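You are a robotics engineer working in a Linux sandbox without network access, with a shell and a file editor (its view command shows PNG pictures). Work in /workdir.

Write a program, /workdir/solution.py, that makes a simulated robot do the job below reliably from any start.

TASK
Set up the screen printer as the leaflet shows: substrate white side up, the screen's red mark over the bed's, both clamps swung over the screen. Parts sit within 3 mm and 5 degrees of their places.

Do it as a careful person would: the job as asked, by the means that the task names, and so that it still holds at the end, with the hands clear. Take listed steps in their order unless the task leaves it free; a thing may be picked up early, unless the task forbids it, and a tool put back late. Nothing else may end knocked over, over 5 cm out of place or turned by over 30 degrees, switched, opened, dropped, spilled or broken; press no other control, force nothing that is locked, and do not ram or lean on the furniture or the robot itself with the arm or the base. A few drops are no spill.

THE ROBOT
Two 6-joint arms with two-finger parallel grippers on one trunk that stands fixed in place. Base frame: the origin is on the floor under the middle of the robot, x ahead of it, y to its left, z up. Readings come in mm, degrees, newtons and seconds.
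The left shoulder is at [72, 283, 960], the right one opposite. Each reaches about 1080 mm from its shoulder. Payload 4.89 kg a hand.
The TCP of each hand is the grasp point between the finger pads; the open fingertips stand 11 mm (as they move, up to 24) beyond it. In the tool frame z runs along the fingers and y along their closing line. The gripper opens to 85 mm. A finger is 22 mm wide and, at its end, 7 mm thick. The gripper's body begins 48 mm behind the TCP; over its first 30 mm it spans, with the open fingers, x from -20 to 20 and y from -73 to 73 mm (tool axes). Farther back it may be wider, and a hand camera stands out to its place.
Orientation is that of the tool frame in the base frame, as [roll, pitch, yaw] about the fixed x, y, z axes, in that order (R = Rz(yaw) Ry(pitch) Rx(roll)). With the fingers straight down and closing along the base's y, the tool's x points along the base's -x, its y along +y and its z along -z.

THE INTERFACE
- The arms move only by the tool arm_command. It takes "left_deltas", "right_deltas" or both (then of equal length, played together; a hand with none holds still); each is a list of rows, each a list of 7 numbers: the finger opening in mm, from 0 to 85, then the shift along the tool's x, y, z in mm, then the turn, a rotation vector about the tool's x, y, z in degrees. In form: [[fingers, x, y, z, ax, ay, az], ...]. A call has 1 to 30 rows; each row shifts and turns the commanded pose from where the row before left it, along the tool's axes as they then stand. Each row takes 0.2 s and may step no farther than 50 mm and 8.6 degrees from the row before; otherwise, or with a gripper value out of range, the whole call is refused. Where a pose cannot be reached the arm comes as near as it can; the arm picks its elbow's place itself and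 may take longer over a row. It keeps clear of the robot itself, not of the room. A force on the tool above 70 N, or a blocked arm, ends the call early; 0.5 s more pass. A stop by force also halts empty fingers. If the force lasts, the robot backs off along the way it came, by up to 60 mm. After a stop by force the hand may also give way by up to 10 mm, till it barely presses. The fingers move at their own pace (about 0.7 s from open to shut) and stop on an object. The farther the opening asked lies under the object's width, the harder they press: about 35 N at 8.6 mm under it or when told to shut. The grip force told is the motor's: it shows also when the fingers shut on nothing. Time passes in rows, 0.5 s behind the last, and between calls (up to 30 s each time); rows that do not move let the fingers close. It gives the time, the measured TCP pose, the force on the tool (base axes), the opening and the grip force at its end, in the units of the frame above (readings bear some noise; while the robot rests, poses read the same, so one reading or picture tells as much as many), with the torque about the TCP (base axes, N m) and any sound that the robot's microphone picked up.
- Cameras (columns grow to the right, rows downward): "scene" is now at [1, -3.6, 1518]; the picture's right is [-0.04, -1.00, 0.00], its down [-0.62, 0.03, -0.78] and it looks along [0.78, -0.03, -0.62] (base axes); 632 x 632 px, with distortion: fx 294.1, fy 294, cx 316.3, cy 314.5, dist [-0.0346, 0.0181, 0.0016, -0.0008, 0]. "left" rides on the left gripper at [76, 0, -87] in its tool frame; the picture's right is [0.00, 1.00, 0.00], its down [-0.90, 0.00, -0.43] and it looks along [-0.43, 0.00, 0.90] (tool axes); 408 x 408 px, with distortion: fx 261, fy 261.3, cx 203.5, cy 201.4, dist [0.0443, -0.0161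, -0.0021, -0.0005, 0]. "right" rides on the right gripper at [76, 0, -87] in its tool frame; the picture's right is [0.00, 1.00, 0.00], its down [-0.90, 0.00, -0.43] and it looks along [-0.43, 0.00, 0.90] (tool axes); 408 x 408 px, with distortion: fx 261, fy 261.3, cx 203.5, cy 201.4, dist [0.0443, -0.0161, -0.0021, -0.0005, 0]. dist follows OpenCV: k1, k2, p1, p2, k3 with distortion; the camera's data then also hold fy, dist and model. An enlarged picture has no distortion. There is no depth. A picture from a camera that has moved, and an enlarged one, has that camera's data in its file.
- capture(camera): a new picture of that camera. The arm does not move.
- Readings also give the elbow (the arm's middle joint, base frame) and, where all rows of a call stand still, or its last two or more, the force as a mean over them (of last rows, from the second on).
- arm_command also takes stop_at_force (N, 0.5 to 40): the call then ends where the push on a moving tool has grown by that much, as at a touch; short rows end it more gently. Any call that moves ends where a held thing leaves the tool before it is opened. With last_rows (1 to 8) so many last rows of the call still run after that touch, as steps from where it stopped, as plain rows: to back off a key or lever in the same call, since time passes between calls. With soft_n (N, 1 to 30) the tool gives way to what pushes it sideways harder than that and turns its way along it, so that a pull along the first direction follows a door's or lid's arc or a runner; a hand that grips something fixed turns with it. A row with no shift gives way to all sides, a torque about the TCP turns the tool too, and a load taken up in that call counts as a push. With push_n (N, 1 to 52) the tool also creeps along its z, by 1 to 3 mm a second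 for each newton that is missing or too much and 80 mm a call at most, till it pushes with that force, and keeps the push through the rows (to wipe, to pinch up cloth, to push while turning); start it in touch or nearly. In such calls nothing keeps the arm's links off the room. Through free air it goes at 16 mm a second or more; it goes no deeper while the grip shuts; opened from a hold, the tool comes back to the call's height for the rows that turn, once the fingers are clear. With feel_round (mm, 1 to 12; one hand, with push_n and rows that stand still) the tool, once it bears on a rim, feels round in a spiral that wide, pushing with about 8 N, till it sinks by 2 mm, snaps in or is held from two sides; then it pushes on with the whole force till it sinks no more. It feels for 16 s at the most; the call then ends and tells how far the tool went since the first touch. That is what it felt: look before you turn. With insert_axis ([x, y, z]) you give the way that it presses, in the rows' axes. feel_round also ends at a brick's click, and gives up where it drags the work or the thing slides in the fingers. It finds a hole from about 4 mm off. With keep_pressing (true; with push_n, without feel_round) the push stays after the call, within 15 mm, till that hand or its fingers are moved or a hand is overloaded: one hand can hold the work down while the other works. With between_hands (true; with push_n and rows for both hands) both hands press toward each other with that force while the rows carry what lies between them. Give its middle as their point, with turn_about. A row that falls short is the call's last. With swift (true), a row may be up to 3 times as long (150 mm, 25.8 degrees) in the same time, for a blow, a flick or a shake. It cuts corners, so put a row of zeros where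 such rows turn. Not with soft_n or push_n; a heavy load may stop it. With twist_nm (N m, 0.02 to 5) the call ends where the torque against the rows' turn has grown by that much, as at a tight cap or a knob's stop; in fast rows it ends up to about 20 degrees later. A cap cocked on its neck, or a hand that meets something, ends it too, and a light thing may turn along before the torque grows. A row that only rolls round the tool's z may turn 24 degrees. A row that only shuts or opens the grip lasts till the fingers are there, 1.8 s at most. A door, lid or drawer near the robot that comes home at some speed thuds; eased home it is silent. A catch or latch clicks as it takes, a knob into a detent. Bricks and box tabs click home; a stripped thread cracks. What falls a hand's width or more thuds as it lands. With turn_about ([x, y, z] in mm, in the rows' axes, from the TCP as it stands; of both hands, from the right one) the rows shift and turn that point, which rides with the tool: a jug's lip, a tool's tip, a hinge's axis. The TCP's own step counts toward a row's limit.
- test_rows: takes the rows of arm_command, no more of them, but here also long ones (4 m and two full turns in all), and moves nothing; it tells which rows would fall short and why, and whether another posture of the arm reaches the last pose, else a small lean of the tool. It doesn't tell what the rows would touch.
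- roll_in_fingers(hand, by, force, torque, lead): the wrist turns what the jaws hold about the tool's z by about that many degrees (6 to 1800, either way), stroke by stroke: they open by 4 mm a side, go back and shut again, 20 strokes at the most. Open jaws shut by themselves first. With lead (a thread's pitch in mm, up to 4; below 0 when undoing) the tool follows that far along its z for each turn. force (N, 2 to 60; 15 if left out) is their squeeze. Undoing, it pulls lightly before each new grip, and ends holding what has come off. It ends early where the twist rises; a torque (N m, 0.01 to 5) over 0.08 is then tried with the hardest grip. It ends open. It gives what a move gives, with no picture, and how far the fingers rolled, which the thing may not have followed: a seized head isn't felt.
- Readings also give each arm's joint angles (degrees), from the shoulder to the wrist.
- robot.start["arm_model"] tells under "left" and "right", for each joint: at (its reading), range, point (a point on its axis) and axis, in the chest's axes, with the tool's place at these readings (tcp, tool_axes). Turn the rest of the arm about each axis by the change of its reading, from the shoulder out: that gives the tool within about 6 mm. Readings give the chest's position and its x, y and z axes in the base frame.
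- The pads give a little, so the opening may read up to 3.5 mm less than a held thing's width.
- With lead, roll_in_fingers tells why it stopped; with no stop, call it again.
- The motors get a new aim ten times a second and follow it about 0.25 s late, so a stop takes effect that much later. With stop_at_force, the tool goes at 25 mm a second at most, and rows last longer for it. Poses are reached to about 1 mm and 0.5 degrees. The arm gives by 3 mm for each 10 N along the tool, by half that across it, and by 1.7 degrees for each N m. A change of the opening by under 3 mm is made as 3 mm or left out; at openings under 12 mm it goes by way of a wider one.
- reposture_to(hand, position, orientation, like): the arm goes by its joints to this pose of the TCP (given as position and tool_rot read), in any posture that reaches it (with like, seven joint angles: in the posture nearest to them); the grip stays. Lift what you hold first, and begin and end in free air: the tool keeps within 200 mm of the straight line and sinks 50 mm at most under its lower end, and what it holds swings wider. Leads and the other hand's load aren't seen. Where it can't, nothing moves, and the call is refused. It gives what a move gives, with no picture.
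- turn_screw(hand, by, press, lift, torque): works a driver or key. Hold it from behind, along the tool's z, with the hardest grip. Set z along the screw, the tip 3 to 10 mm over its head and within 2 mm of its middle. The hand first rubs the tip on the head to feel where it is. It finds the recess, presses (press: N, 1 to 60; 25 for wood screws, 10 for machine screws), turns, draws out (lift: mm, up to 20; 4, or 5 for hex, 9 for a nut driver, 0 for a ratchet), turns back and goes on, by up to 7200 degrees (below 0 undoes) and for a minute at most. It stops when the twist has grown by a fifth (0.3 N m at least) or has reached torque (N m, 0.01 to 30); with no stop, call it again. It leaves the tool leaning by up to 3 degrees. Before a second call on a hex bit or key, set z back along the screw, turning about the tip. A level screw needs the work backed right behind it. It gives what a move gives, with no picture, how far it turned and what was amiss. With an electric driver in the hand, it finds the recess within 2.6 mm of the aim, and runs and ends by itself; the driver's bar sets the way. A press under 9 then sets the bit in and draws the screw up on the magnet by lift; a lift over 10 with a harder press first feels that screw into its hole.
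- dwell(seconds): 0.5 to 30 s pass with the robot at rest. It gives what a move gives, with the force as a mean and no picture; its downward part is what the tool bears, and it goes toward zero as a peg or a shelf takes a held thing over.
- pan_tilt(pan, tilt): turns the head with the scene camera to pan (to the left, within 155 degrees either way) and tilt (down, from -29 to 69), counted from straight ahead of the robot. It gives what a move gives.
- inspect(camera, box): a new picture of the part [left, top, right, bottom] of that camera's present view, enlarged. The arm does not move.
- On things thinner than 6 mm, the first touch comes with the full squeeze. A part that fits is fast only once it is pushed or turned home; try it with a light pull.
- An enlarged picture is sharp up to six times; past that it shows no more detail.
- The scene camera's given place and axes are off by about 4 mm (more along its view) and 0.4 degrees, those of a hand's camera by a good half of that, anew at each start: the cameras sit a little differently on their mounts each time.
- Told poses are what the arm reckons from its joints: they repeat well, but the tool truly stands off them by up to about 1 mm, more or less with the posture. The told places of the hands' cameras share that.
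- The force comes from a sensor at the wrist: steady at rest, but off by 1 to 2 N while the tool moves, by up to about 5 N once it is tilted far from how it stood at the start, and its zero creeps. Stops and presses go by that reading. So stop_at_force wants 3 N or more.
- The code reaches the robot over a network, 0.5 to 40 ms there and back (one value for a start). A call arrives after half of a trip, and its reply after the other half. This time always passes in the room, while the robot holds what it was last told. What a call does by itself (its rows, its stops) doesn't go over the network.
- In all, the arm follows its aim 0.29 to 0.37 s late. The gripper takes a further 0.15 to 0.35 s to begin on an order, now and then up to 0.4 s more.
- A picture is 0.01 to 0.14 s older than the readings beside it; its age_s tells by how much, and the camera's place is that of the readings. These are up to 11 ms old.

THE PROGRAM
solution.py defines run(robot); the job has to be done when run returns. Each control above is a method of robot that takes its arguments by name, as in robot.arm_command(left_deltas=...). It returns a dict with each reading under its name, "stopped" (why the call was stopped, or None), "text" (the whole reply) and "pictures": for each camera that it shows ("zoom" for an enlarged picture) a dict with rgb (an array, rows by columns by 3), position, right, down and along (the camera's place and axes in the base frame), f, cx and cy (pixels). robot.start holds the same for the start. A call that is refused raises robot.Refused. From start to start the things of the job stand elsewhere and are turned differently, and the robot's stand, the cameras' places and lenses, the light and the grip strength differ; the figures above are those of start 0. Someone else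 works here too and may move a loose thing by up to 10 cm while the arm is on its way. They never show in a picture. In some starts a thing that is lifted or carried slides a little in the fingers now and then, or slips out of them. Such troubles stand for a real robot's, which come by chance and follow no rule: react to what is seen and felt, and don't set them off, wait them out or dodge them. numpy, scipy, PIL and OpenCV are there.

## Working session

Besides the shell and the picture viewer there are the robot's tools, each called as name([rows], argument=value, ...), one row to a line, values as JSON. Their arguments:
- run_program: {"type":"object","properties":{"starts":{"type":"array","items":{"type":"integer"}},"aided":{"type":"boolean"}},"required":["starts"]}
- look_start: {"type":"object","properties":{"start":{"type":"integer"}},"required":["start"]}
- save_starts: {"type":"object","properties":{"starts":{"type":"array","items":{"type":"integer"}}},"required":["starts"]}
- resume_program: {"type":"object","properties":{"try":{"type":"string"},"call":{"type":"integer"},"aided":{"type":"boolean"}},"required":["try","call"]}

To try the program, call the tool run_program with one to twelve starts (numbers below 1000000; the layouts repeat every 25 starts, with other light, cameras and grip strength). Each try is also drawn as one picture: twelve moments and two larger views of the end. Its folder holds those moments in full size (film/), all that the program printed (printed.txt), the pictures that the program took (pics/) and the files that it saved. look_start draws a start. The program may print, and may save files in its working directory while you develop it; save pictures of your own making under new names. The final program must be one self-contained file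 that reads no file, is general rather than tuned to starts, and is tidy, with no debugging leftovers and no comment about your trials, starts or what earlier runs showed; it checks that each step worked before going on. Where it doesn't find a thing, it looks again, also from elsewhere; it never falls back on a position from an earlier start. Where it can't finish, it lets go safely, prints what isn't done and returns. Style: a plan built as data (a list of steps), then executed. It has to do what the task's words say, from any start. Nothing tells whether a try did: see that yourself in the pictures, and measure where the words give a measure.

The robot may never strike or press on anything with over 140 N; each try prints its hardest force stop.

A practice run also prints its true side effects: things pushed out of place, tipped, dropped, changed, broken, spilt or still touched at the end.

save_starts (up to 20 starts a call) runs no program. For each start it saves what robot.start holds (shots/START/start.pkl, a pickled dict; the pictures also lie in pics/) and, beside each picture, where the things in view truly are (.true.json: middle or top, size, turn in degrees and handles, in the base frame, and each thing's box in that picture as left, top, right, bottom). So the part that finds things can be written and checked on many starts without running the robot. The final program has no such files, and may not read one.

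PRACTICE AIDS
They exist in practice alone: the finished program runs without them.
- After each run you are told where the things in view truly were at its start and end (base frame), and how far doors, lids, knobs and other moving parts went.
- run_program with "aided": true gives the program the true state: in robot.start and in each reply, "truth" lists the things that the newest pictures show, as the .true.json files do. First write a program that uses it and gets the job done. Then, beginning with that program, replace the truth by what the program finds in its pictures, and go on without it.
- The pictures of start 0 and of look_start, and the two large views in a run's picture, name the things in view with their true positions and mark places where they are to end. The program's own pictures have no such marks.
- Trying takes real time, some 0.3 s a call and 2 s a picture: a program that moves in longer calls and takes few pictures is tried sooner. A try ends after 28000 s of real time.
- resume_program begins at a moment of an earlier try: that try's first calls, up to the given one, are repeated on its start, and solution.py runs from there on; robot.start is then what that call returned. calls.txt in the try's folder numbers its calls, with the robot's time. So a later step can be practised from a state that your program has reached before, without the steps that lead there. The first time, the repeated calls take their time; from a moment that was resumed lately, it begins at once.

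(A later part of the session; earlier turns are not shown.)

View /workdir/runs/002_start0/film.png

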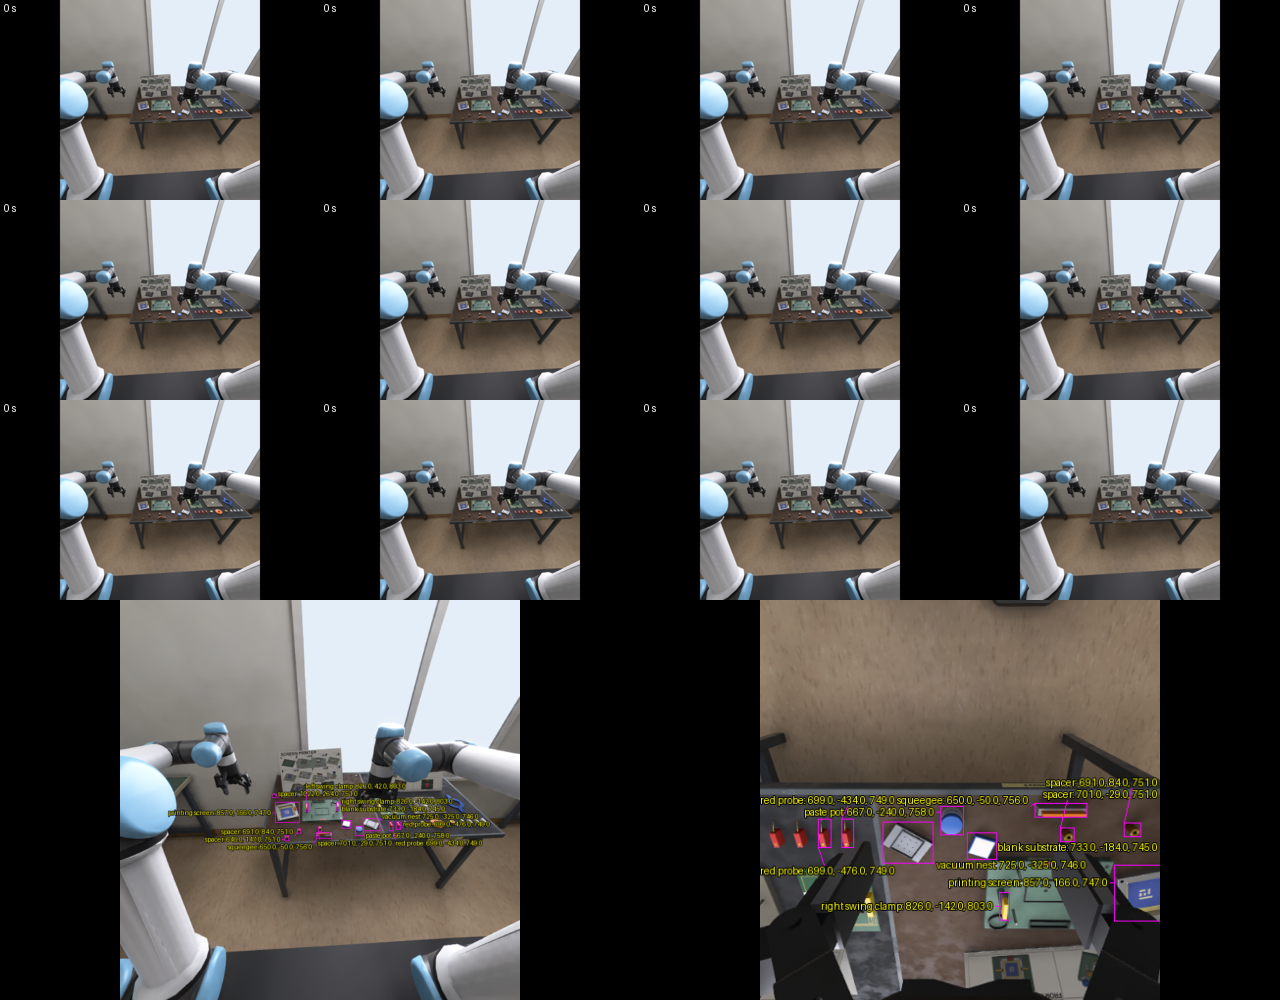

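View /workdir/runs/002_start0/pics/001_zoom.png

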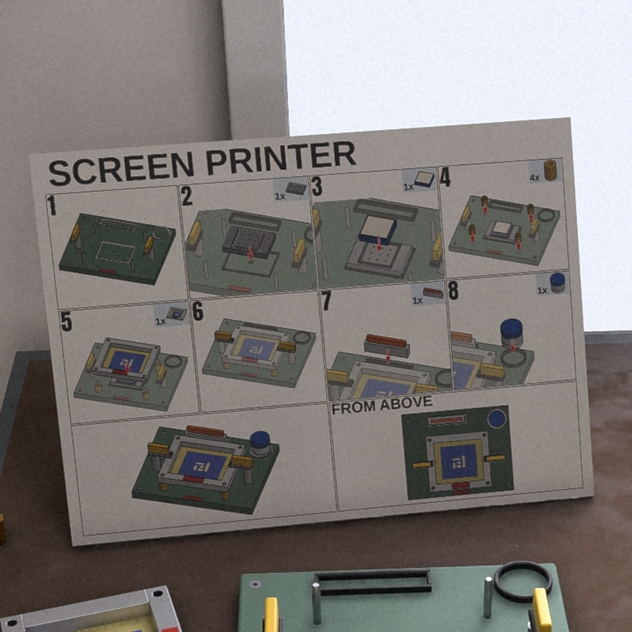

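View /workdir/runs/002_start0/pics/002_zoom.png

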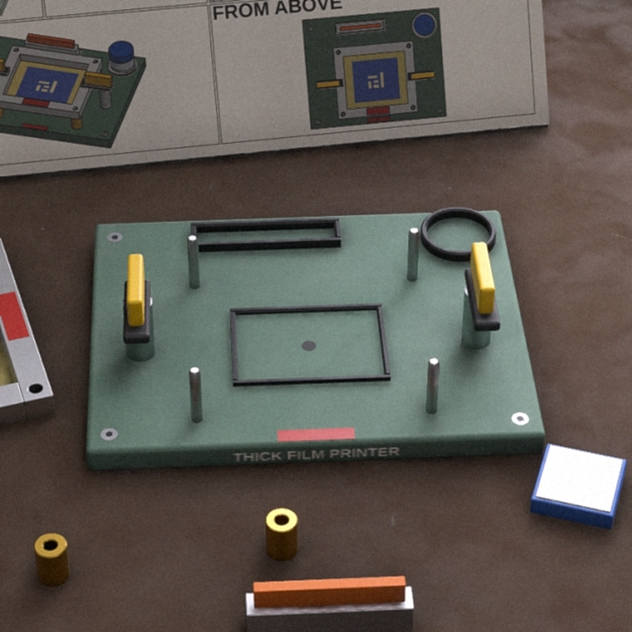

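View /workdir/runs/002_start0/pics/003_zoom.png

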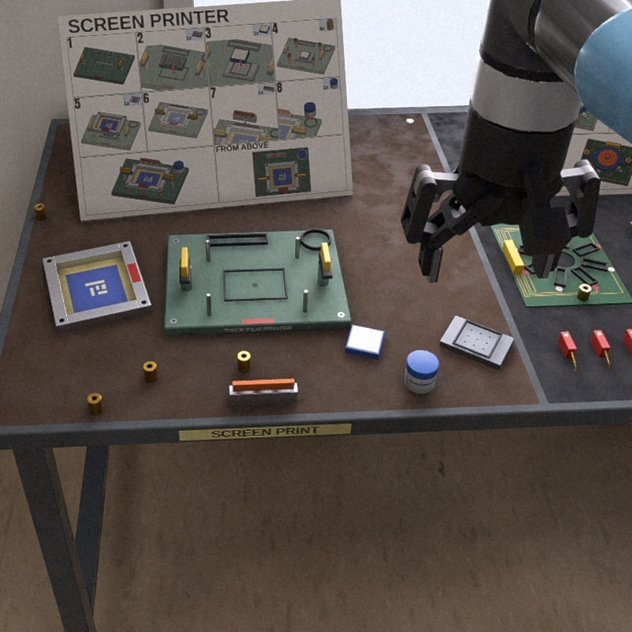

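```bash
cd /workdir; mkdir -p dev; cat > dev/ov.py <<'EOF'
import pickle, json, numpy as np, cv2, sys
ims=[]
for s in range(12):
    st=pickle.load(open(f'shots/{s}/start.pkl','rb'))
    p=st['pictures']['scene']
    ims.append(p['rgb'])
    print('---',s, st['left_position'], st['right_position'], st['left_tool_rot'], st['head pan, tilt'], np.round(p['position'],1), p['f'], p['rgb'].shape, st['pictures']['left']['f'], st['pictures']['left']['rgb'].shape)
    t=json.load(open(f'shots/{s}/pics/000_scene.true.json'))
    if s==0: print(t); print(st.keys(), p.keys())
    for o in (t if isinstance(t,list) else t.get('things',t)):
        print('   ',o['name'],o.get('centre'),o.get('size'),o.get('yaw'),o.get('tilt'),o.get('foot_top_z'),o.get('pivot',''),o.get('now',''))
for k in range(2):
    a=np.vstack([np.hstack(ims[k*6:k*6+3]),np.hstack(ims[k*6+3:k*6+6])])
    cv2.imwrite(f'dev/ov{k}.png',a[...,::-1])
EOF
python3 dev/ov.py
```

```text
--- 0 [690.7, 342.6, 1025.7] [513.5, -225.2, 1061.8] [-180.0, 0.0, 180.0] [-2.4, 38.3] [ 1.000e+00 -3.600e+00  1.518e+03] 294.1 (632, 632, 3) 261.0 (408, 408, 3)
{'time_s': 0.0, 'things': [{'name': 'vacuum nest', 'centre': [725.0, -325.0, 746.0], 'size': [78.0, 54.0, 13.0], 'yaw': -125.0, 'tilt': 0, 'foot_top_z': [740.0, 753.0], 'box': [384, 345, 410, 364]}, {'name': 'blank substrate', 'centre': [733.0, -184.0, 745.0], 'size': [42.0, 42.0, 11.0], 'yaw': -20.0, 'tilt': 0, 'foot_top_z': [740.0, 751.0], 'box': [350, 348, 364, 360]}, {'name': 'spacer', 'centre': [1022.0, 264.0, 751.0], 'size': [16.0, 15.0, 22.0], 'yaw': -161.0, 'tilt': 0, 'foot_top_z': [740.0, 762.0], 'box': [241, 306, 246, 312]}, {'name': 'spacer', 'centre': [701.0, -29.0, 751.0], 'size': [16.0, 15.0, 22.0], 'yaw': -52.0, 'tilt': 0, 'foot_top_z': [740.0, 762.0], 'box': [313, 358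, 317, 365]}, {'name': 'spacer', 'centre': [691.0, 84.0, 751.0], 'size': [16.0, 15.0, 22.0], 'yaw': 61.0, 'tilt': 0, 'foot_top_z': [740.0, 762.0], 'box': [280, 361, 285, 368]}, {'name': 'spacer', 'centre': [645.0, 147.0, 751.0], 'size': [16.0, 15.0, 22.0], 'yaw': -52.0, 'tilt': 0, 'foot_top_z': [740.0, 762.0], 'box': [260, 372, 266, 380]}, {'name': 'printing screen', 'centre': [857.0, 166.0, 747.0], 'size': [140.0, 124.0, 14.0], 'yaw': 15.0, 'tilt': 0, 'foot_top_z': [740.0, 754.0], 'box': [245, 319, 283, 351]}, {'name': 'squeegee', 'centre': [650.0, -50.0, 756.0], 'size': [80.0, 14.0, 32.0], 'yaw': -90.0, 'tilt': 0, 'foot_top_z': [740.0, 772.0], 'box': [310, 367, 334, 376]}, {'name': 'paste pot', 'centre': [667.0, -240.0, 758.0], 'size': [38.0, 38.0, 37.0], 'yaw': -86.0, 'tilt': 0, 'foot_top_z': [740.0, 777.0], 'box': [371, 357, 383, 372]}, {'name': 'left swing clamp', 'centre': [826.0, 42.0, 803.0], 'handles': [[827.0, 42.0, 808.0]], 'moves': 'turns', 'axis': [0.0, 0.0, 1.0], 'pivot': [835.0, 42.0, 793.0], 'now': 0.0, 'shut_open': [0.0, 90.0], 'box': [293, 321, 297, 334]}, {'name': 'right swing clamp', 'centre': [826.0, -142.0, 803.0], 'handles': [[827.0, -142.0, 808.0]], 'moves': 'turns', 'axis': [0.0, 0.0, -1.0], 'pivot': [835.0, -142.0, 793.0], 'now': 0.0, 'shut_open': [0.0, 90.0], 'box': [342, 319, 346, 332]}, {'name': 'red probe', 'centre': [699.0, -434.0, 749.0], 'size': [53.0, 10.0, 18.0], 'yaw': 0.0, 'tilt': 0, 'foot_top_z': [740.0, 758.0], 'box': [424, 350, 431, 362]}, {'name': 'red probe', 'centre': [699.0, -476.0, 749.0], 'size': [53.0, 10.0, 18.0], 'yaw': 0.0, 'tilt': 0, 'foot_top_z': [740.0, 758.0], 'box': [436, 350, 443, 364]}]}
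dict_keys(['stopped', 'text', 'clock', 'left_position', 'left_tool_rot', 'left_wrist_force', 'left_moment', 'left_opening', 'left_gripper_force', 'left_joint angles', 'left_elbow', 'right_position', 'right_tool_rot', 'right_wrist_force', 'right_moment', 'right_opening', 'right_gripper_force', 'right_joint angles', 'right_elbow', 'chest position', 'chest axes', 'head pan, tilt', 'pictures', 'arm_model']) dict_keys(['position', 'right', 'down', 'along', 'f', 'cx', 'cy', 'fy', 'dist', 'model', 'age_s', 'rgb'])
    vacuum nest [725.0, -325.0, 746.0] [78.0, 54.0, 13.0] -125.0 0 [740.0, 753.0]  
    blank substrate [733.0, -184.0, 745.0] [42.0, 42.0, 11.0] -20.0 0 [740.0, 751.0]  
    spacer [1022.0, 264.0, 751.0] [16.0, 15.0, 22.0] -161.0 0 [740.0, 762.0]  
    spacer [701.0, -29.0, 751.0] [16.0, 15.0, 22.0] -52.0 0 [740.0, 762.0]  
    spacer [691.0, 84.0, 751.0] [16.0, 15.0, 22.0] 61.0 0 [740.0, 762.0]  
    spacer [645.0, 147.0, 751.0] [16.0, 15.0, 22.0] -52.0 0 [740.0, 762.0]  
    printing screen [857.0, 166.0, 747.0] [140.0, 124.0, 14.0] 15.0 0 [740.0, 754.0]  
    squeegee [650.0, -50.0, 756.0] [80.0, 14.0, 32.0] -90.0 0 [740.0, 772.0]  
    paste pot [667.0, -240.0, 758.0] [38.0, 38.0, 37.0] -86.0 0 [740.0, 777.0]  
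    left swing clamp [826.0, 42.0, 803.0] None None None None [835.0, 42.0, 793.0] 0.0
    right swing clamp [826.0, -142.0, 803.0] None None None None [835.0, -142.0, 793.0] 0.0
    red probe [699.0, -434.0, 749.0] [53.0, 10.0, 18.0] 0.0 0 [740.0, 758.0]  
    red probe [699.0, -476.0, 749.0] [53.0, 10.0, 18.0] 0.0 0 [740.0, 758.0]  
--- 1 [705.5, 243.2, 1002.2] [560.1, -280.8, 1102.9] [180.0, 0.0, 180.0] [-4.7, 50.8] [  -9.3   -6.3 1500.1] 306.7 (632, 632, 3) 261.0 (408, 408, 3)
    vacuum nest [779.0, -368.0, 746.0] [78.0, 54.0, 13.0] -132.0 0 [740.0, 753.0]  
    blank substrate [969.0, -361.0, 745.0] [42.0, 42.0, 11.0] -58.0 0 [740.0, 751.0]  
    spacer [633.0, 119.0, 751.0] [16.0, 15.0, 22.0] 40.0 0 [740.0, 762.0]  
    spacer [677.0, -82.0, 751.0] [16.0, 15.0, 22.0] -2.0 0 [740.0, 762.0]  
    spacer [634.0, -206.0, 751.0] [16.0, 15.0, 22.0] 163.0 0 [740.0, 762.0]  
    spacer [723.0, -40.0, 751.0] [16.0, 15.0, 22.0] 119.0 0 [740.0, 762.0]  
    printing screen [846.0, 127.0, 747.0] [140.0, 124.0, 14.0] -164.0 0 [740.0, 754.0]  
    squeegee [723.0, -113.0, 756.0] [80.0, 14.0, 32.0] -96.0 0 [740.0, 772.0]  
    paste pot [990.0, -148.0, 758.0] [38.0, 38.0, 37.0] 125.0 0 [740.0, 777.0]  
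    left swing clamp [826.0, -8.0, 803.0] None None None None [835.0, -8.0, 793.0] 0.0
    right swing clamp [825.0, -192.0, 803.0] None None None None [835.0, -192.0, 793.0] 0.0
    red probe [699.0, -484.0, 749.0] [53.0, 10.0, 18.0] 0.0 0 [740.0, 758.0]  
--- 2 [519.9, 209.6, 1048.5] [651.1, -202.1, 1067.2] [-180.0, 0.0, 179.9] [9.1, 34.8] [   2.1   14.2 1523.5] 258.8 (632, 632, 3) 261.0 (408, 408, 3)
    vacuum nest [871.0, -242.0, 746.0] [78.0, 54.0, 13.0] -87.0 0 [740.0, 753.0]  
    blank substrate [632.0, -60.0, 745.0] [42.0, 42.0, 11.0] -57.0 0 [740.0, 751.0]  
    spacer [712.0, 236.0, 751.0] [16.0, 15.0, 22.0] -30.0 0 [740.0, 762.0]  
    spacer [777.0, 231.0, 751.0] [16.0, 15.0, 22.0] 38.0 0 [740.0, 762.0]  
    spacer [655.0, 137.0, 751.0] [16.0, 15.0, 22.0] 0.0 0 [740.0, 762.0]  
    spacer [943.0, -1.0, 751.0] [16.0, 15.0, 22.0] 42.0 0 [740.0, 762.0]  
    printing screen [964.0, 235.0, 747.0] [140.0, 124.0, 14.0] -86.0 0 [740.0, 754.0]  
    squeegee [651.0, 32.0, 756.0] [80.0, 14.0, 32.0] -157.0 0 [740.0, 772.0]  
    paste pot [647.0, -209.0, 758.0] [38.0, 38.0, 37.0] 166.0 0 [740.0, 777.0]  
    right swing clamp [776.0, -92.0, 803.0] None None None None [785.0, -92.0, 793.0] 0.0
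    red probe [649.0, -384.0, 749.0] [53.0, 10.0, 18.0] 0.0 0 [740.0, 758.0]  
    left swing clamp [776.0, 92.0, 803.0] None None None None [785.0, 92.0, 793.0] 0.0
    red probe [649.0, -426.0, 749.0] [53.0, 10.0, 18.0] 0.0 0 [740.0, 758.0]  
    red probe [649.0, -468.0, 749.0] [53.0, 10.0, 18.0] 0.0 0 [740.0, 758.0]  
    probe board [830.0, -431.0, 751.0] [184.0, 146.0, 21.0] 0.0 0 [740.0, 761.0]  
    red probe [649.0, -510.0, 749.0] [53.0, 10.0, 18.0] 0.0 0 [740.0, 758.0]  
--- 3 [543.3, 246.2, 1009.2] [601.3, -179.2, 1088.2] [180.0, 0.0, 180.0] [-2.4, 34.3] [   3.4   -3.8 1524.3] 331.7 (632, 632, 3) 261.0 (408, 408, 3)
    vacuum nest [777.0, -210.0, 746.0] [78.0, 54.0, 13.0] 115.0 0 [740.0, 753.0]  
    blank substrate [753.0, -117.0, 745.0] [42.0, 42.0, 11.0] -136.0 0 [740.0, 751.0]  
    spacer [771.0, 196.0, 751.0] [16.0, 15.0, 22.0] -124.0 0 [740.0, 762.0]  
    spacer [745.0, 124.0, 751.0] [16.0, 15.0, 22.0] -110.0 0 [740.0, 762.0]  
    spacer [699.0, 331.0, 751.0] [16.0, 15.0, 22.0] 48.0 0 [740.0, 762.0]  
    spacer [779.0, 260.0, 751.0] [16.0, 15.0, 22.0] 19.0 0 [740.0, 762.0]  
    printing screen [932.0, 256.0, 747.0] [140.0, 124.0, 14.0] -6.0 0 [740.0, 754.0]  
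    squeegee [732.0, 24.0, 756.0] [80.0, 14.0, 32.0] -80.0 0 [740.0, 772.0]  
    paste pot [933.0, -129.0, 758.0] [38.0, 38.0, 37.0] -20.0 0 [740.0, 777.0]  
    red probe [749.0, -334.0, 749.0] [53.0, 10.0, 18.0] 0.0 0 [740.0, 758.0]  
    left swing clamp [876.0, 142.0, 803.0] None None None None [885.0, 142.0, 793.0] 0.0
    right swing clamp [876.0, -42.0, 803.0] None None None None [885.0, -42.0, 793.0] 0.0
    red probe [749.0, -376.0, 749.0] [53.0, 10.0, 18.0] 0.0 0 [740.0, 758.0]  
    red probe [749.0, -418.0, 749.0] [53.0, 10.0, 18.0] 0.0 0 [740.0, 758.0]  
--- 4 [515.7, 337.1, 1076.1] [546.6, -124.3, 997.9] [-180.0, 0.0, 179.9] [1.2, 31.5] [   4.9    2.  1528.7] 291.8 (632, 632, 3) 261.0 (408, 408, 3)
    vacuum nest [1005.0, -36.0, 746.0] [78.0, 54.0, 13.0] -85.0 0 [740.0, 753.0]  
    blank substrate [703.0, -65.0, 745.0] [42.0, 42.0, 11.0] -166.0 0 [740.0, 751.0]  
    spacer [763.0, 162.0, 751.0] [16.0, 15.0, 22.0] -176.0 0 [740.0, 762.0]  
    spacer [739.0, 52.0, 751.0] [16.0, 15.0, 22.0] 144.0 0 [740.0, 762.0]  
    spacer [735.0, 272.0, 751.0] [16.0, 15.0, 22.0] 22.0 0 [740.0, 762.0]  
    spacer [702.0, 227.0, 751.0] [16.0, 15.0, 22.0] 128.0 0 [740.0, 762.0]  
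    printing screen [876.0, 233.0, 747.0] [140.0, 124.0, 14.0] -174.0 0 [740.0, 754.0]  
    squeegee [753.0, -278.0, 756.0] [80.0, 14.0, 32.0] -25.0 0 [740.0, 772.0]  
    paste pot [824.0, -180.0, 758.0] [38.0, 38.0, 37.0] -93.0 0 [740.0, 777.0]  
    right swing clamp [826.0, -92.0, 803.0] None None None None [835.0, -92.0, 793.0] 0.0
    red probe [699.0, -384.0, 749.0] [53.0, 10.0, 18.0] 0.0 0 [740.0, 758.0]  
    left swing clamp [826.0, 92.0, 803.0] None None None None [835.0, 92.0, 793.0] 0.0
    red probe [699.0, -426.0, 749.0] [53.0, 10.0, 18.0] 0.0 0 [740.0, 758.0]  
--- 5 [660.8, 213.6, 1033.4] [523.9, -200.2, 1104.0] [179.9, 0.0, 179.9] [-0.1, 41.1] [-9.0000e-01 -1.0000e-01  1.5138e+03] 335.2 (632, 632, 3) 261.0 (408, 408, 3)
    vacuum nest [970.0, -267.0, 746.0] [78.0, 54.0, 13.0] -135.0 0 [740.0, 753.0]  
    blank substrate [648.0, -123.0, 745.0] [42.0, 42.0, 11.0] -143.0 0 [740.0, 751.0]  
    spacer [674.0, -49.0, 751.0] [16.0, 15.0, 22.0] -17.0 0 [740.0, 762.0]  
    spacer [765.0, 170.0, 751.0] [16.0, 15.0, 22.0] 24.0 0 [740.0, 762.0]  
    spacer [716.0, 176.0, 751.0] [16.0, 15.0, 22.0] 119.0 0 [740.0, 762.0]  
    spacer [612.0, 146.0, 751.0] [16.0, 15.0, 22.0] 18.0 0 [740.0, 762.0]  
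    printing screen [877.0, 223.0, 747.0] [140.0, 124.0, 14.0] -72.0 0 [740.0, 754.0]  
    squeegee [616.0, -239.0, 756.0] [80.0, 14.0, 32.0] 121.0 0 [740.0, 772.0]  
    paste pot [814.0, -162.0, 758.0] [38.0, 38.0, 37.0] 13.0 0 [740.0, 777.0]  
    left swing clamp [776.0, 92.0, 803.0] None None None None [785.0, 92.0, 793.0] 0.0
    right swing clamp [776.0, -92.0, 803.0] None None None None [785.0, -92.0, 793.0] 0.0
    red probe [649.0, -384.0, 749.0] [53.0, 10.0, 18.0] 0.0 0 [740.0, 758.0]  
    red probe [649.0, -426.0, 749.0] [53.0, 10.0, 18.0] 0.0 0 [740.0, 758.0]  
--- 6 [653.9, 400.1, 1008.0] [628.6, -190.6, 1054.4] [179.8, -0.2, -179.9] [7.4, 55.8] [ -14.7    9.2 1493.5] 335.7 (632, 632, 3) 261.0 (408, 408, 3)
    vacuum nest [812.0, -99.0, 746.0] [78.0, 54.0, 13.0] 167.0 0 [740.0, 753.0]  
    blank substrate [597.0, 37.0, 745.0] [42.0, 42.0, 11.0] -177.0 0 [740.0, 751.0]  
    spacer [612.0, 279.0, 751.0] [16.0, 15.0, 22.0] -20.0 0 [740.0, 762.0]  
    spacer [633.0, 112.0, 751.0] [16.0, 15.0, 22.0] -53.0 0 [740.0, 762.0]  
    spacer [618.0, -37.0, 751.0] [16.0, 15.0, 22.0] 131.0 0 [740.0, 762.0]  
    spacer [573.0, -86.0, 751.0] [16.0, 15.0, 22.0] 69.0 0 [740.0, 762.0]  
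    printing screen [783.0, 355.0, 747.0] [140.0, 124.0, 14.0] -80.0 0 [740.0, 754.0]  
    squeegee [706.0, -191.0, 756.0] [80.0, 14.0, 32.0] 85.0 0 [740.0, 772.0]  
    paste pot [606.0, -182.0, 758.0] [38.0, 38.0, 37.0] 90.0 0 [740.0, 777.0]  
    left swing clamp [726.0, 192.0, 803.0] None None None None [735.0, 192.0, 793.0] 0.0
    red probe [599.0, -284.0, 749.0] [53.0, 10.0, 18.0] 0.0 0 [740.0, 758.0]  
    red probe [599.0, -326.0, 749.0] [53.0, 10.0, 18.0] 0.0 0 [740.0, 758.0]  
    right swing clamp [726.0, 8.0, 803.0] None None None None [735.0, 8.0, 793.0] 0.0
    red probe [599.0, -368.0, 749.0] [53.0, 10.0, 18.0] 0.0 0 [740.0, 758.0]  
    probe board [780.0, -331.0, 751.0] [184.0, 146.0, 21.0] 0.0 0 [740.0, 761.0]  
    red probe [599.0, -410.0, 749.0] [53.0, 10.0, 18.0] 0.0 0 [740.0, 758.0]  
--- 7 [518.6, 212.0, 1067.9] [544.6, -132.3, 1062.1] [-180.0, 0.0, 179.9] [9.1, 38.0] [2.0000e-01 1.3800e+01 1.5185e+03] 318.2 (632, 632, 3) 261.0 (408, 408, 3)
    vacuum nest [732.0, -183.0, 746.0] [78.0, 54.0, 13.0] 97.0 0 [740.0, 753.0]  
    blank substrate [654.0, -92.0, 745.0] [42.0, 42.0, 11.0] 159.0 0 [740.0, 751.0]  
    spacer [587.0, 170.0, 751.0] [16.0, 15.0, 22.0] 72.0 0 [740.0, 762.0]  
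    spacer [648.0, 309.0, 751.0] [16.0, 15.0, 22.0] 140.0 0 [740.0, 762.0]  
    spacer [864.0, 283.0, 751.0] [16.0, 15.0, 22.0] -103.0 0 [740.0, 762.0]  
    spacer [925.0, -23.0, 751.0] [16.0, 15.0, 22.0] 16.0 0 [740.0, 762.0]  
    printing screen [756.0, 232.0, 747.0] [140.0, 124.0, 14.0] 96.0 0 [740.0, 754.0]  
    squeegee [647.0, 67.0, 756.0] [80.0, 14.0, 32.0] 33.0 0 [740.0, 772.0]  
    paste pot [878.0, -214.0, 758.0] [38.0, 38.0, 37.0] -5.0 0 [740.0, 777.0]  
    right swing clamp [776.0, -92.0, 803.0] None None None None [785.0, -92.0, 793.0] 0.0
    left swing clamp [776.0, 92.0, 803.0] None None None None [785.0, 92.0, 793.0] 0.0
    red probe [649.0, -384.0, 749.0] [53.0, 10.0, 18.0] 0.0 0 [740.0, 758.0]  
    red probe [649.0, -426.0, 749.0] [53.0, 10.0, 18.0] 0.0 0 [740.0, 758.0]  
--- 8 [671.3, 338.2, 1052.0] [682.9, -299.7, 1051.5] [-180.0, 0.0, 179.9] [4.1, 49.0] [  -7.5    5.6 1502.5] 305.6 (632, 632, 3) 261.0 (408, 408, 3)
    vacuum nest [693.0, -133.0, 746.0] [78.0, 54.0, 13.0] 48.0 0 [740.0, 753.0]  
    blank substrate [911.0, -150.0, 745.0] [42.0, 42.0, 11.0] -95.0 0 [740.0, 751.0]  
    spacer [685.0, 98.0, 751.0] [16.0, 15.0, 22.0] 97.0 0 [740.0, 762.0]  
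    spacer [637.0, 229.0, 751.0] [16.0, 15.0, 22.0] 50.0 0 [740.0, 762.0]  
    spacer [658.0, -14.0, 751.0] [16.0, 15.0, 22.0] 55.0 0 [740.0, 762.0]  
    spacer [943.0, 26.0, 751.0] [16.0, 15.0, 22.0] -98.0 0 [740.0, 762.0]  
    printing screen [758.0, 267.0, 747.0] [140.0, 124.0, 14.0] 68.0 0 [740.0, 754.0]  
    squeegee [630.0, 63.0, 756.0] [80.0, 14.0, 32.0] -119.0 0 [740.0, 772.0]  
    paste pot [761.0, -231.0, 758.0] [38.0, 38.0, 37.0] 24.0 0 [740.0, 777.0]  
    red probe [649.0, -334.0, 749.0] [53.0, 10.0, 18.0] 0.0 0 [740.0, 758.0]  
    red probe [649.0, -376.0, 749.0] [53.0, 10.0, 18.0] 0.0 0 [740.0, 758.0]  
    red probe [649.0, -418.0, 749.0] [53.0, 10.0, 18.0] 0.0 0 [740.0, 758.0]  
    left swing clamp [776.0, 142.0, 803.0] None None None None [785.0, 142.0, 793.0] 0.0
    red probe [649.0, -460.0, 749.0] [53.0, 10.0, 18.0] 0.0 0 [740.0, 758.0]  
    probe board [830.0, -381.0, 751.0] [184.0, 146.0, 21.0] 0.0 0 [740.0, 761.0]  
    right swing clamp [776.0, -42.0, 803.0] None None None None [785.0, -42.0, 793.0] 0.0
--- 9 [607.3, 138.4, 1045.7] [645.6, -415.7, 1025.9] [180.0, 0.0, 180.0] [1.7, 41.0] [-7.000e-01  2.500e+00  1.514e+03] 323.6 (632, 632, 3) 261.0 (408, 408, 3)
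    vacuum nest [745.0, -317.0, 746.0] [78.0, 54.0, 13.0] -44.0 0 [740.0, 753.0]  
    blank substrate [648.0, -228.0, 745.0] [42.0, 42.0, 11.0] -110.0 0 [740.0, 751.0]  
    spacer [617.0, 40.0, 751.0] [16.0, 15.0, 22.0] 139.0 0 [740.0, 762.0]  
    spacer [624.0, -42.0, 751.0] [16.0, 15.0, 22.0] 4.0 0 [740.0, 762.0]  
    spacer [616.0, -2.0, 751.0] [16.0, 15.0, 22.0] 161.0 0 [740.0, 762.0]  
    spacer [702.0, 187.0, 751.0] [16.0, 15.0, 22.0] -12.0 0 [740.0, 762.0]  
    printing screen [869.0, 189.0, 747.0] [140.0, 124.0, 14.0] 85.0 0 [740.0, 754.0]  
    squeegee [595.0, -298.0, 756.0] [80.0, 14.0, 32.0] 23.0 0 [740.0, 772.0]  
    paste pot [929.0, -280.0, 758.0] [38.0, 38.0, 37.0] -39.0 0 [740.0, 777.0]  
    red probe [599.0, -434.0, 749.0] [53.0, 10.0, 18.0] 0.0 0 [740.0, 758.0]  
    red probe [599.0, -476.0, 749.0] [53.0, 10.0, 18.0] 0.0 0 [740.0, 758.0]  
    left swing clamp [726.0, 42.0, 803.0] None None None None [735.0, 42.0, 793.0] 0.0
    red probe [599.0, -518.0, 749.0] [53.0, 10.0, 18.0] 0.0 0 [740.0, 758.0]  
    red probe [599.0, -560.0, 749.0] [53.0, 10.0, 18.0] 0.0 0 [740.0, 758.0]  
    probe board [780.0, -481.0, 751.0] [184.0, 146.0, 21.0] 0.0 0 [740.0, 761.0]  
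    thumb nut [610.0, -622.0, 747.0] [26.0, 26.0, 15.0] -90.0 0 [740.0, 755.0]  
--- 10 [542.2, 142.8, 1080.7] [538.4, -262.6, 1039.5] [180.0, 0.0, 180.0] [3.7, 40.1] [-3.0000e-01  5.5000e+00  1.5154e+03] 262.4 (632, 632, 3) 261.0 (408, 408, 3)
    vacuum nest [856.0, -272.0, 746.0] [78.0, 54.0, 13.0] -12.0 0 [740.0, 753.0]  
    blank substrate [768.0, -383.0, 745.0] [42.0, 42.0, 11.0] 10.0 0 [740.0, 751.0]  
    spacer [683.0, -78.0, 751.0] [16.0, 15.0, 22.0] 109.0 0 [740.0, 762.0]  
    spacer [716.0, 71.0, 751.0] [16.0, 15.0, 22.0] -30.0 0 [740.0, 762.0]  
    spacer [697.0, 123.0, 751.0] [16.0, 15.0, 22.0] 14.0 0 [740.0, 762.0]  
    spacer [747.0, -87.0, 751.0] [16.0, 15.0, 22.0] 32.0 0 [740.0, 762.0]  
    printing screen [898.0, 130.0, 747.0] [140.0, 124.0, 14.0] 165.0 0 [740.0, 754.0]  
    squeegee [689.0, -253.0, 756.0] [80.0, 14.0, 32.0] 120.0 0 [740.0, 772.0]  
    paste pot [898.0, -397.0, 758.0] [38.0, 38.0, 37.0] 89.0 0 [740.0, 777.0]  
    right swing clamp [825.0, -192.0, 803.0] None None None None [835.0, -192.0, 793.0] 0.0
    red probe [699.0, -484.0, 749.0] [53.0, 10.0, 18.0] 0.0 0 [740.0, 758.0]  
    left swing clamp [826.0, -8.0, 803.0] None None None None [835.0, -8.0, 793.0] 0.0
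    red probe [699.0, -526.0, 749.0] [53.0, 10.0, 18.0] 0.0 0 [740.0, 758.0]  
--- 11 [666.1, 239.6, 1012.3] [617.2, -218.9, 1077.3] [-180.0, 0.0, -180.0] [-11.2, 35.1] [ 1.300e+00 -1.740e+01  1.523e+03] 246.1 (632, 632, 3) 261.0 (408, 408, 3)
    vacuum nest [777.0, -307.0, 746.0] [78.0, 54.0, 13.0] 119.0 0 [740.0, 753.0]  
    blank substrate [940.0, -273.0, 745.0] [42.0, 42.0, 11.0] -81.0 0 [740.0, 751.0]  
    spacer [758.0, 245.0, 751.0] [16.0, 15.0, 22.0] -173.0 0 [740.0, 762.0]  
    spacer [690.0, 47.0, 751.0] [16.0, 15.0, 22.0] -1.0 0 [740.0, 762.0]  
    spacer [744.0, -13.0, 751.0] [16.0, 15.0, 22.0] -32.0 0 [740.0, 762.0]  
    spacer [740.0, 202.0, 751.0] [16.0, 15.0, 22.0] 60.0 0 [740.0, 762.0]  
    printing screen [865.0, 170.0, 747.0] [140.0, 124.0, 14.0] -83.0 0 [740.0, 754.0]  
    squeegee [665.0, -234.0, 756.0] [80.0, 14.0, 32.0] 117.0 0 [740.0, 772.0]  
    paste pot [697.0, -139.0, 758.0] [38.0, 38.0, 37.0] -25.0 0 [740.0, 777.0]  
    left swing clamp [826.0, 42.0, 803.0] None None None None [835.0, 42.0, 793.0] 0.0
    right swing clamp [826.0, -142.0, 803.0] None None None None [835.0, -142.0, 793.0] 0.0
    red probe [699.0, -434.0, 749.0] [53.0, 10.0, 18.0] 0.0 0 [740.0, 758.0]  
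    red probe [699.0, -476.0, 749.0] [53.0, 10.0, 18.0] 0.0 0 [740.0, 758.0]  
```

View /workdir/dev/ov0.png

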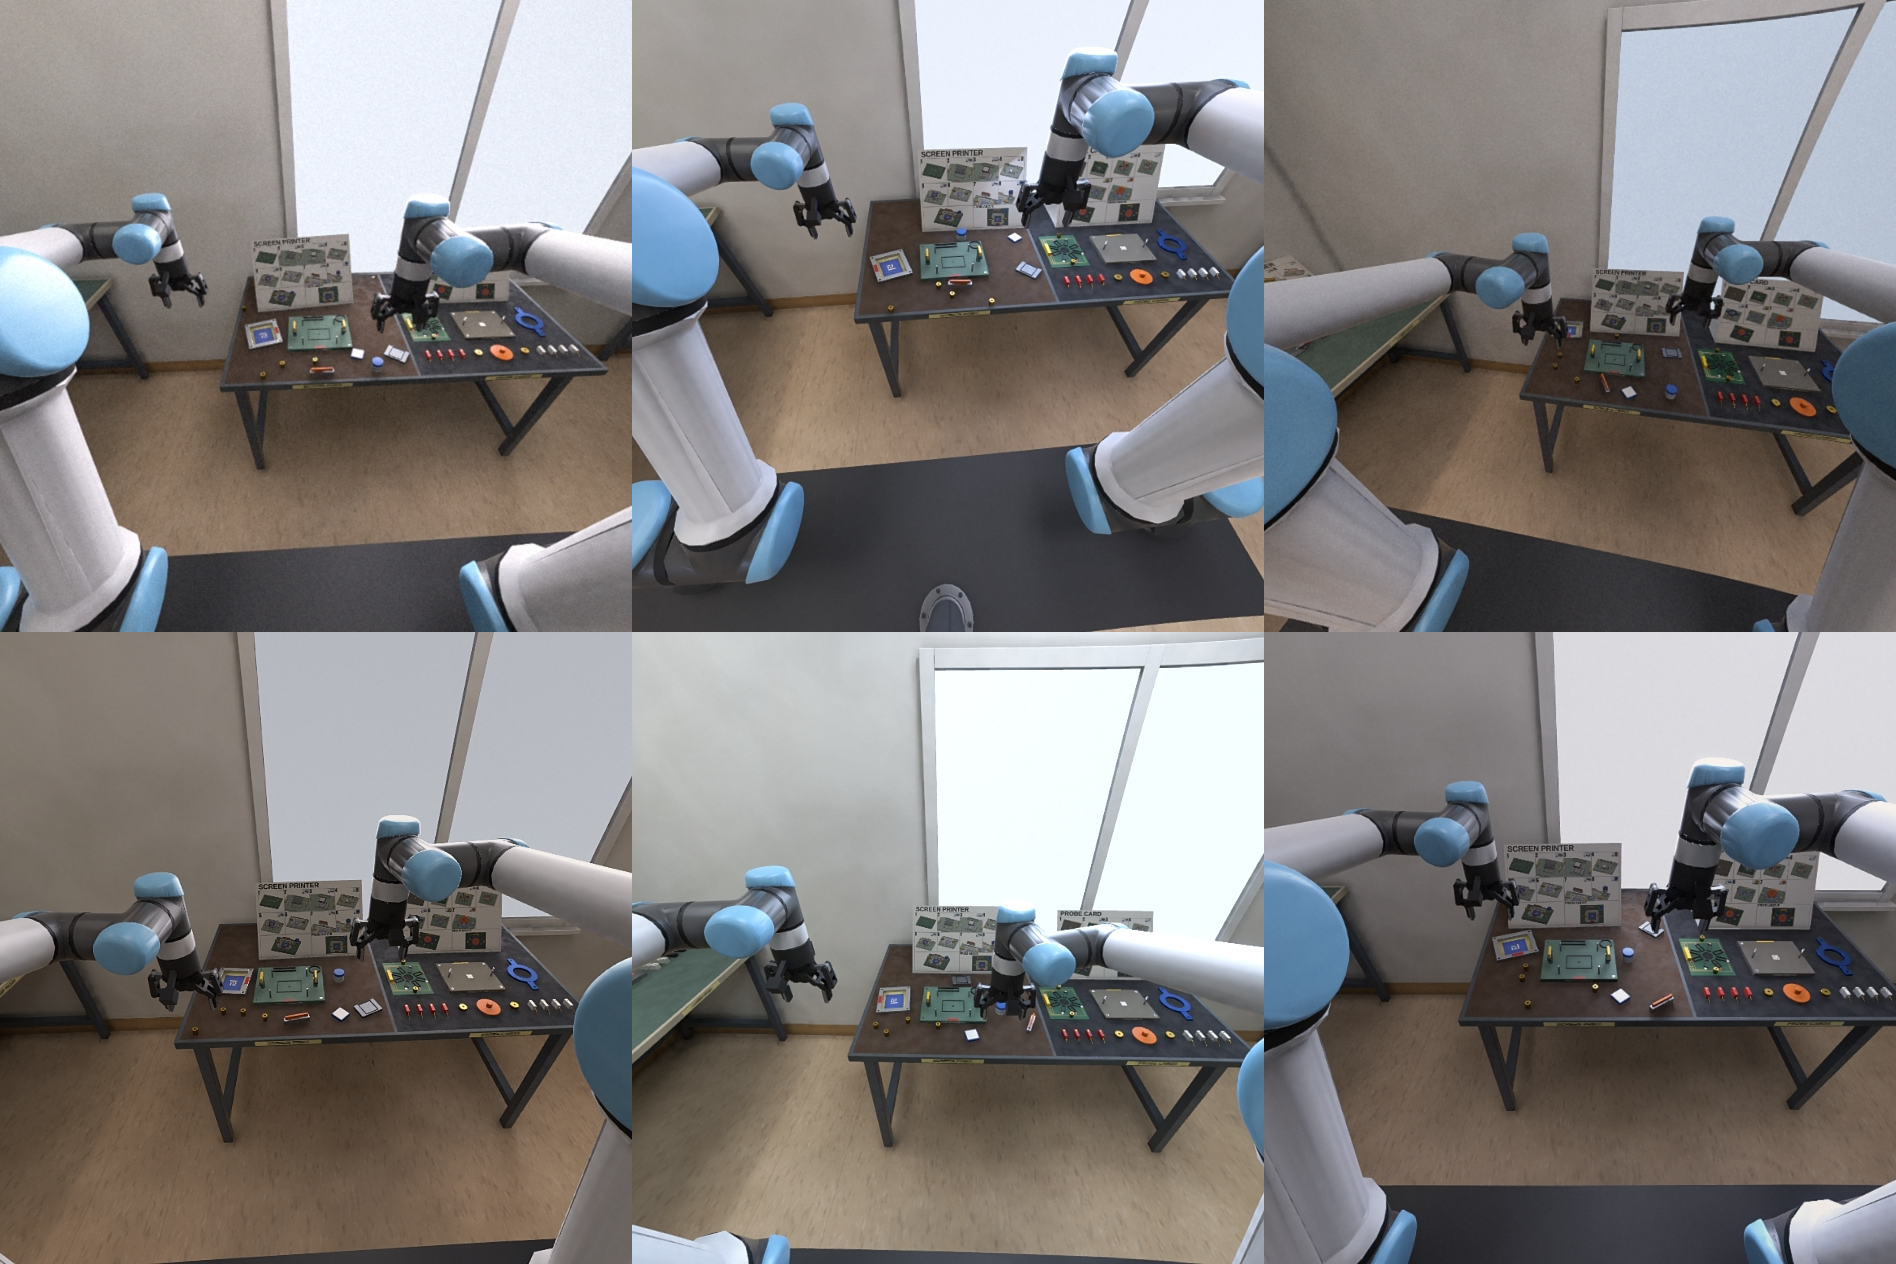

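View /workdir/dev/ov1.png

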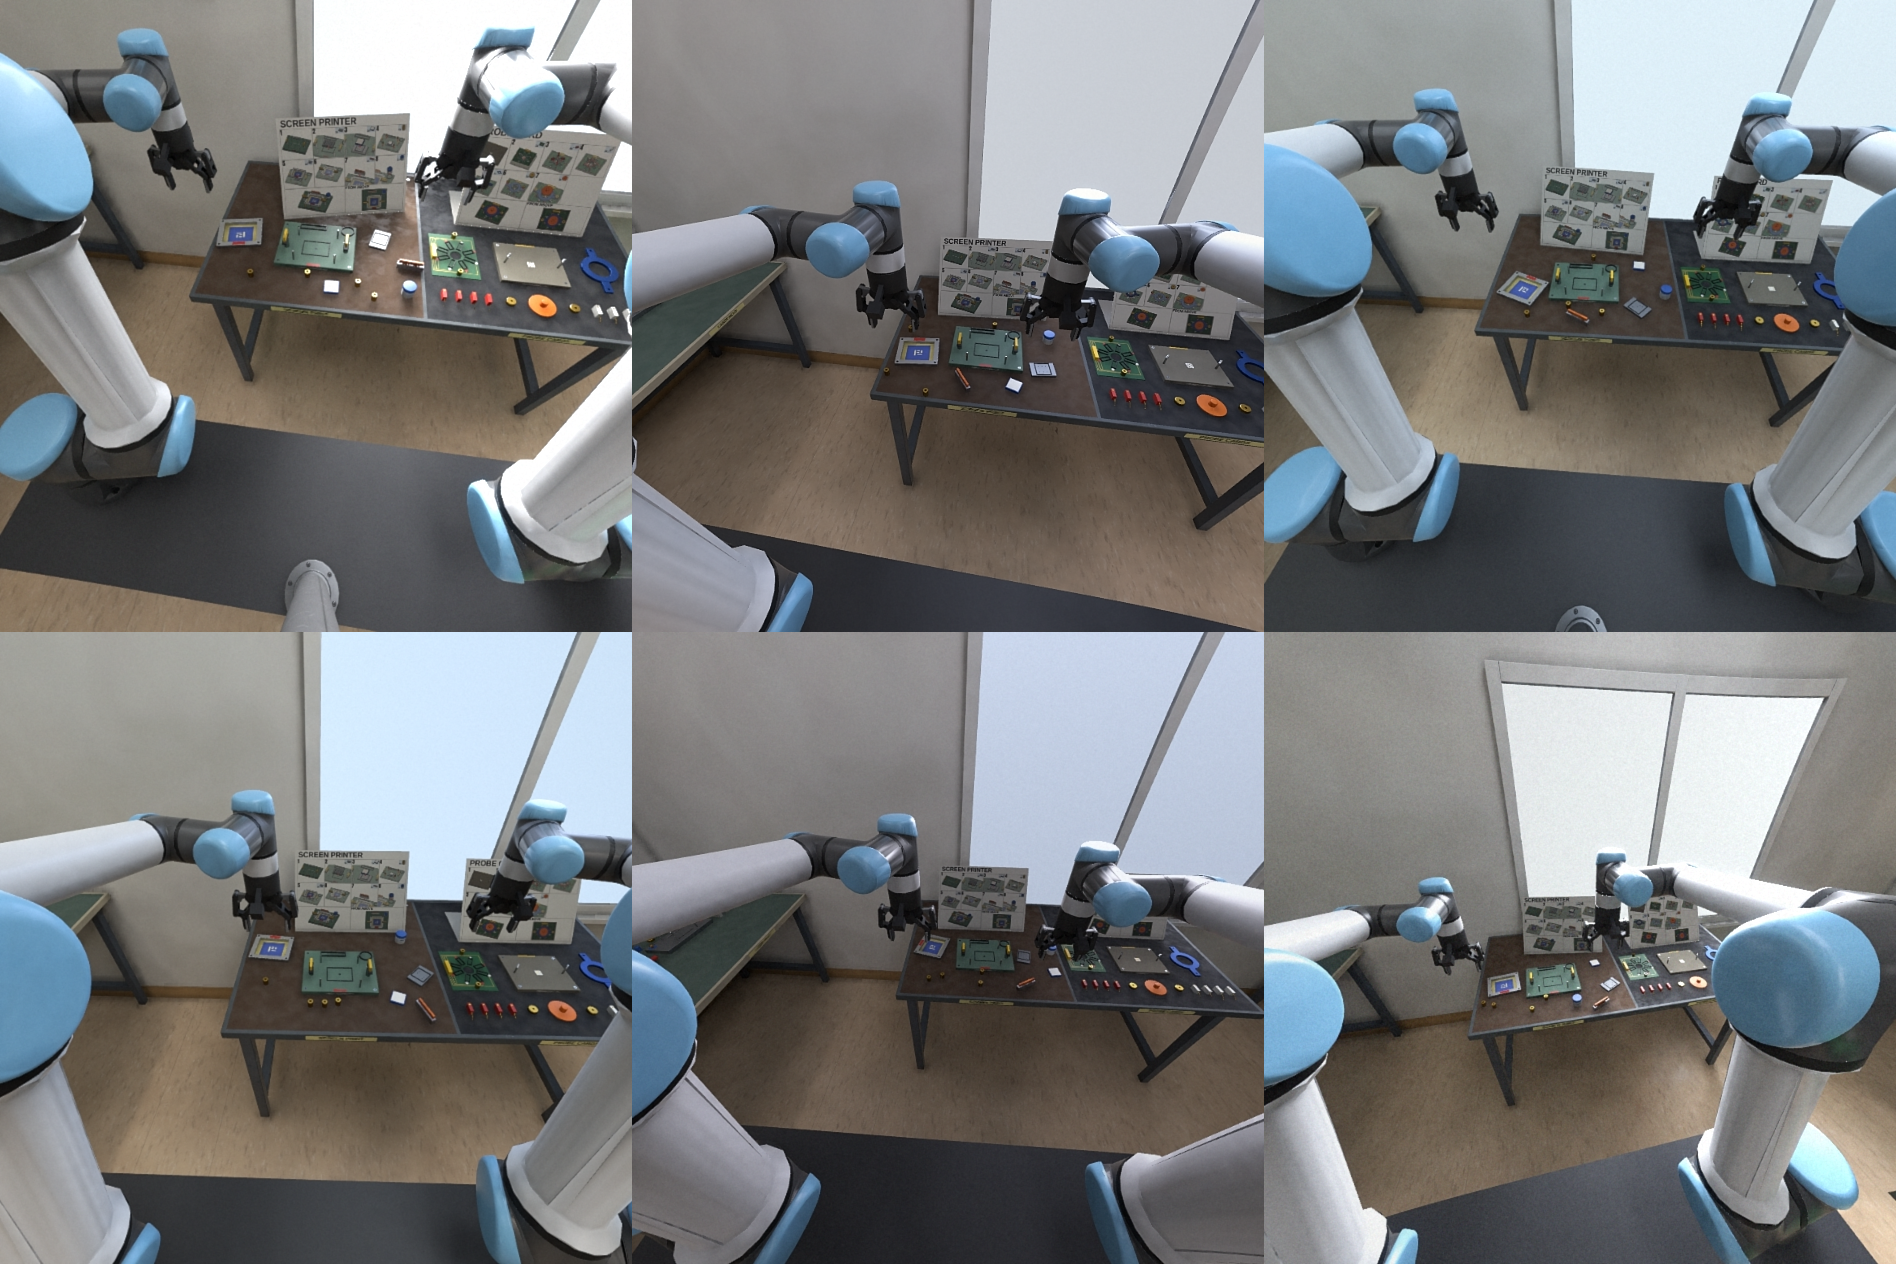

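look_start(start=1)

```text
clock: 0.0
left_position: [705.5, 243.2, 1002.2]
left_tool_rot: [180.0, 0.0, 180.0]
left_wrist_force: [0.0, 0.0, 0.0]
left_moment: [0.0, 0.0, 0.0]
left_opening: 85.2
left_gripper_force: 0.0
left_joint angles: [3.7, 24.6, 0.0, 80.5, 105.1, 90.0, 3.8]
left_elbow: [236.1, 401.1, 1346.0]
right_position: [560.1, -280.8, 1102.9]
right_tool_rot: [-180.0, 0.1, 179.9]
right_wrist_force: [0.0, 0.0, 0.0]
right_moment: [0.0, 0.0, 0.0]
right_opening: 85.2
right_gripper_force: 0.1
right_joint angles: [0.6, 1.5, 0.0, 94.3, 96.0, 90.0, 0.7]
right_elbow: [71.2, -413.0, 1384.9]
chest position: [-0.2, 0.1, 960.1]
chest axes: [[1.0, -0.0004, 0.0], [0.0004, 1.0, 0.0], [0.0, 0.0, 1.0]]
head pan, tilt: [-4.7, 50.8]
pictures: runs/003_start1/pics/000_scene.png, runs/003_start1/pics/000_right.png, runs/003_start1/pics/000_left.png
```

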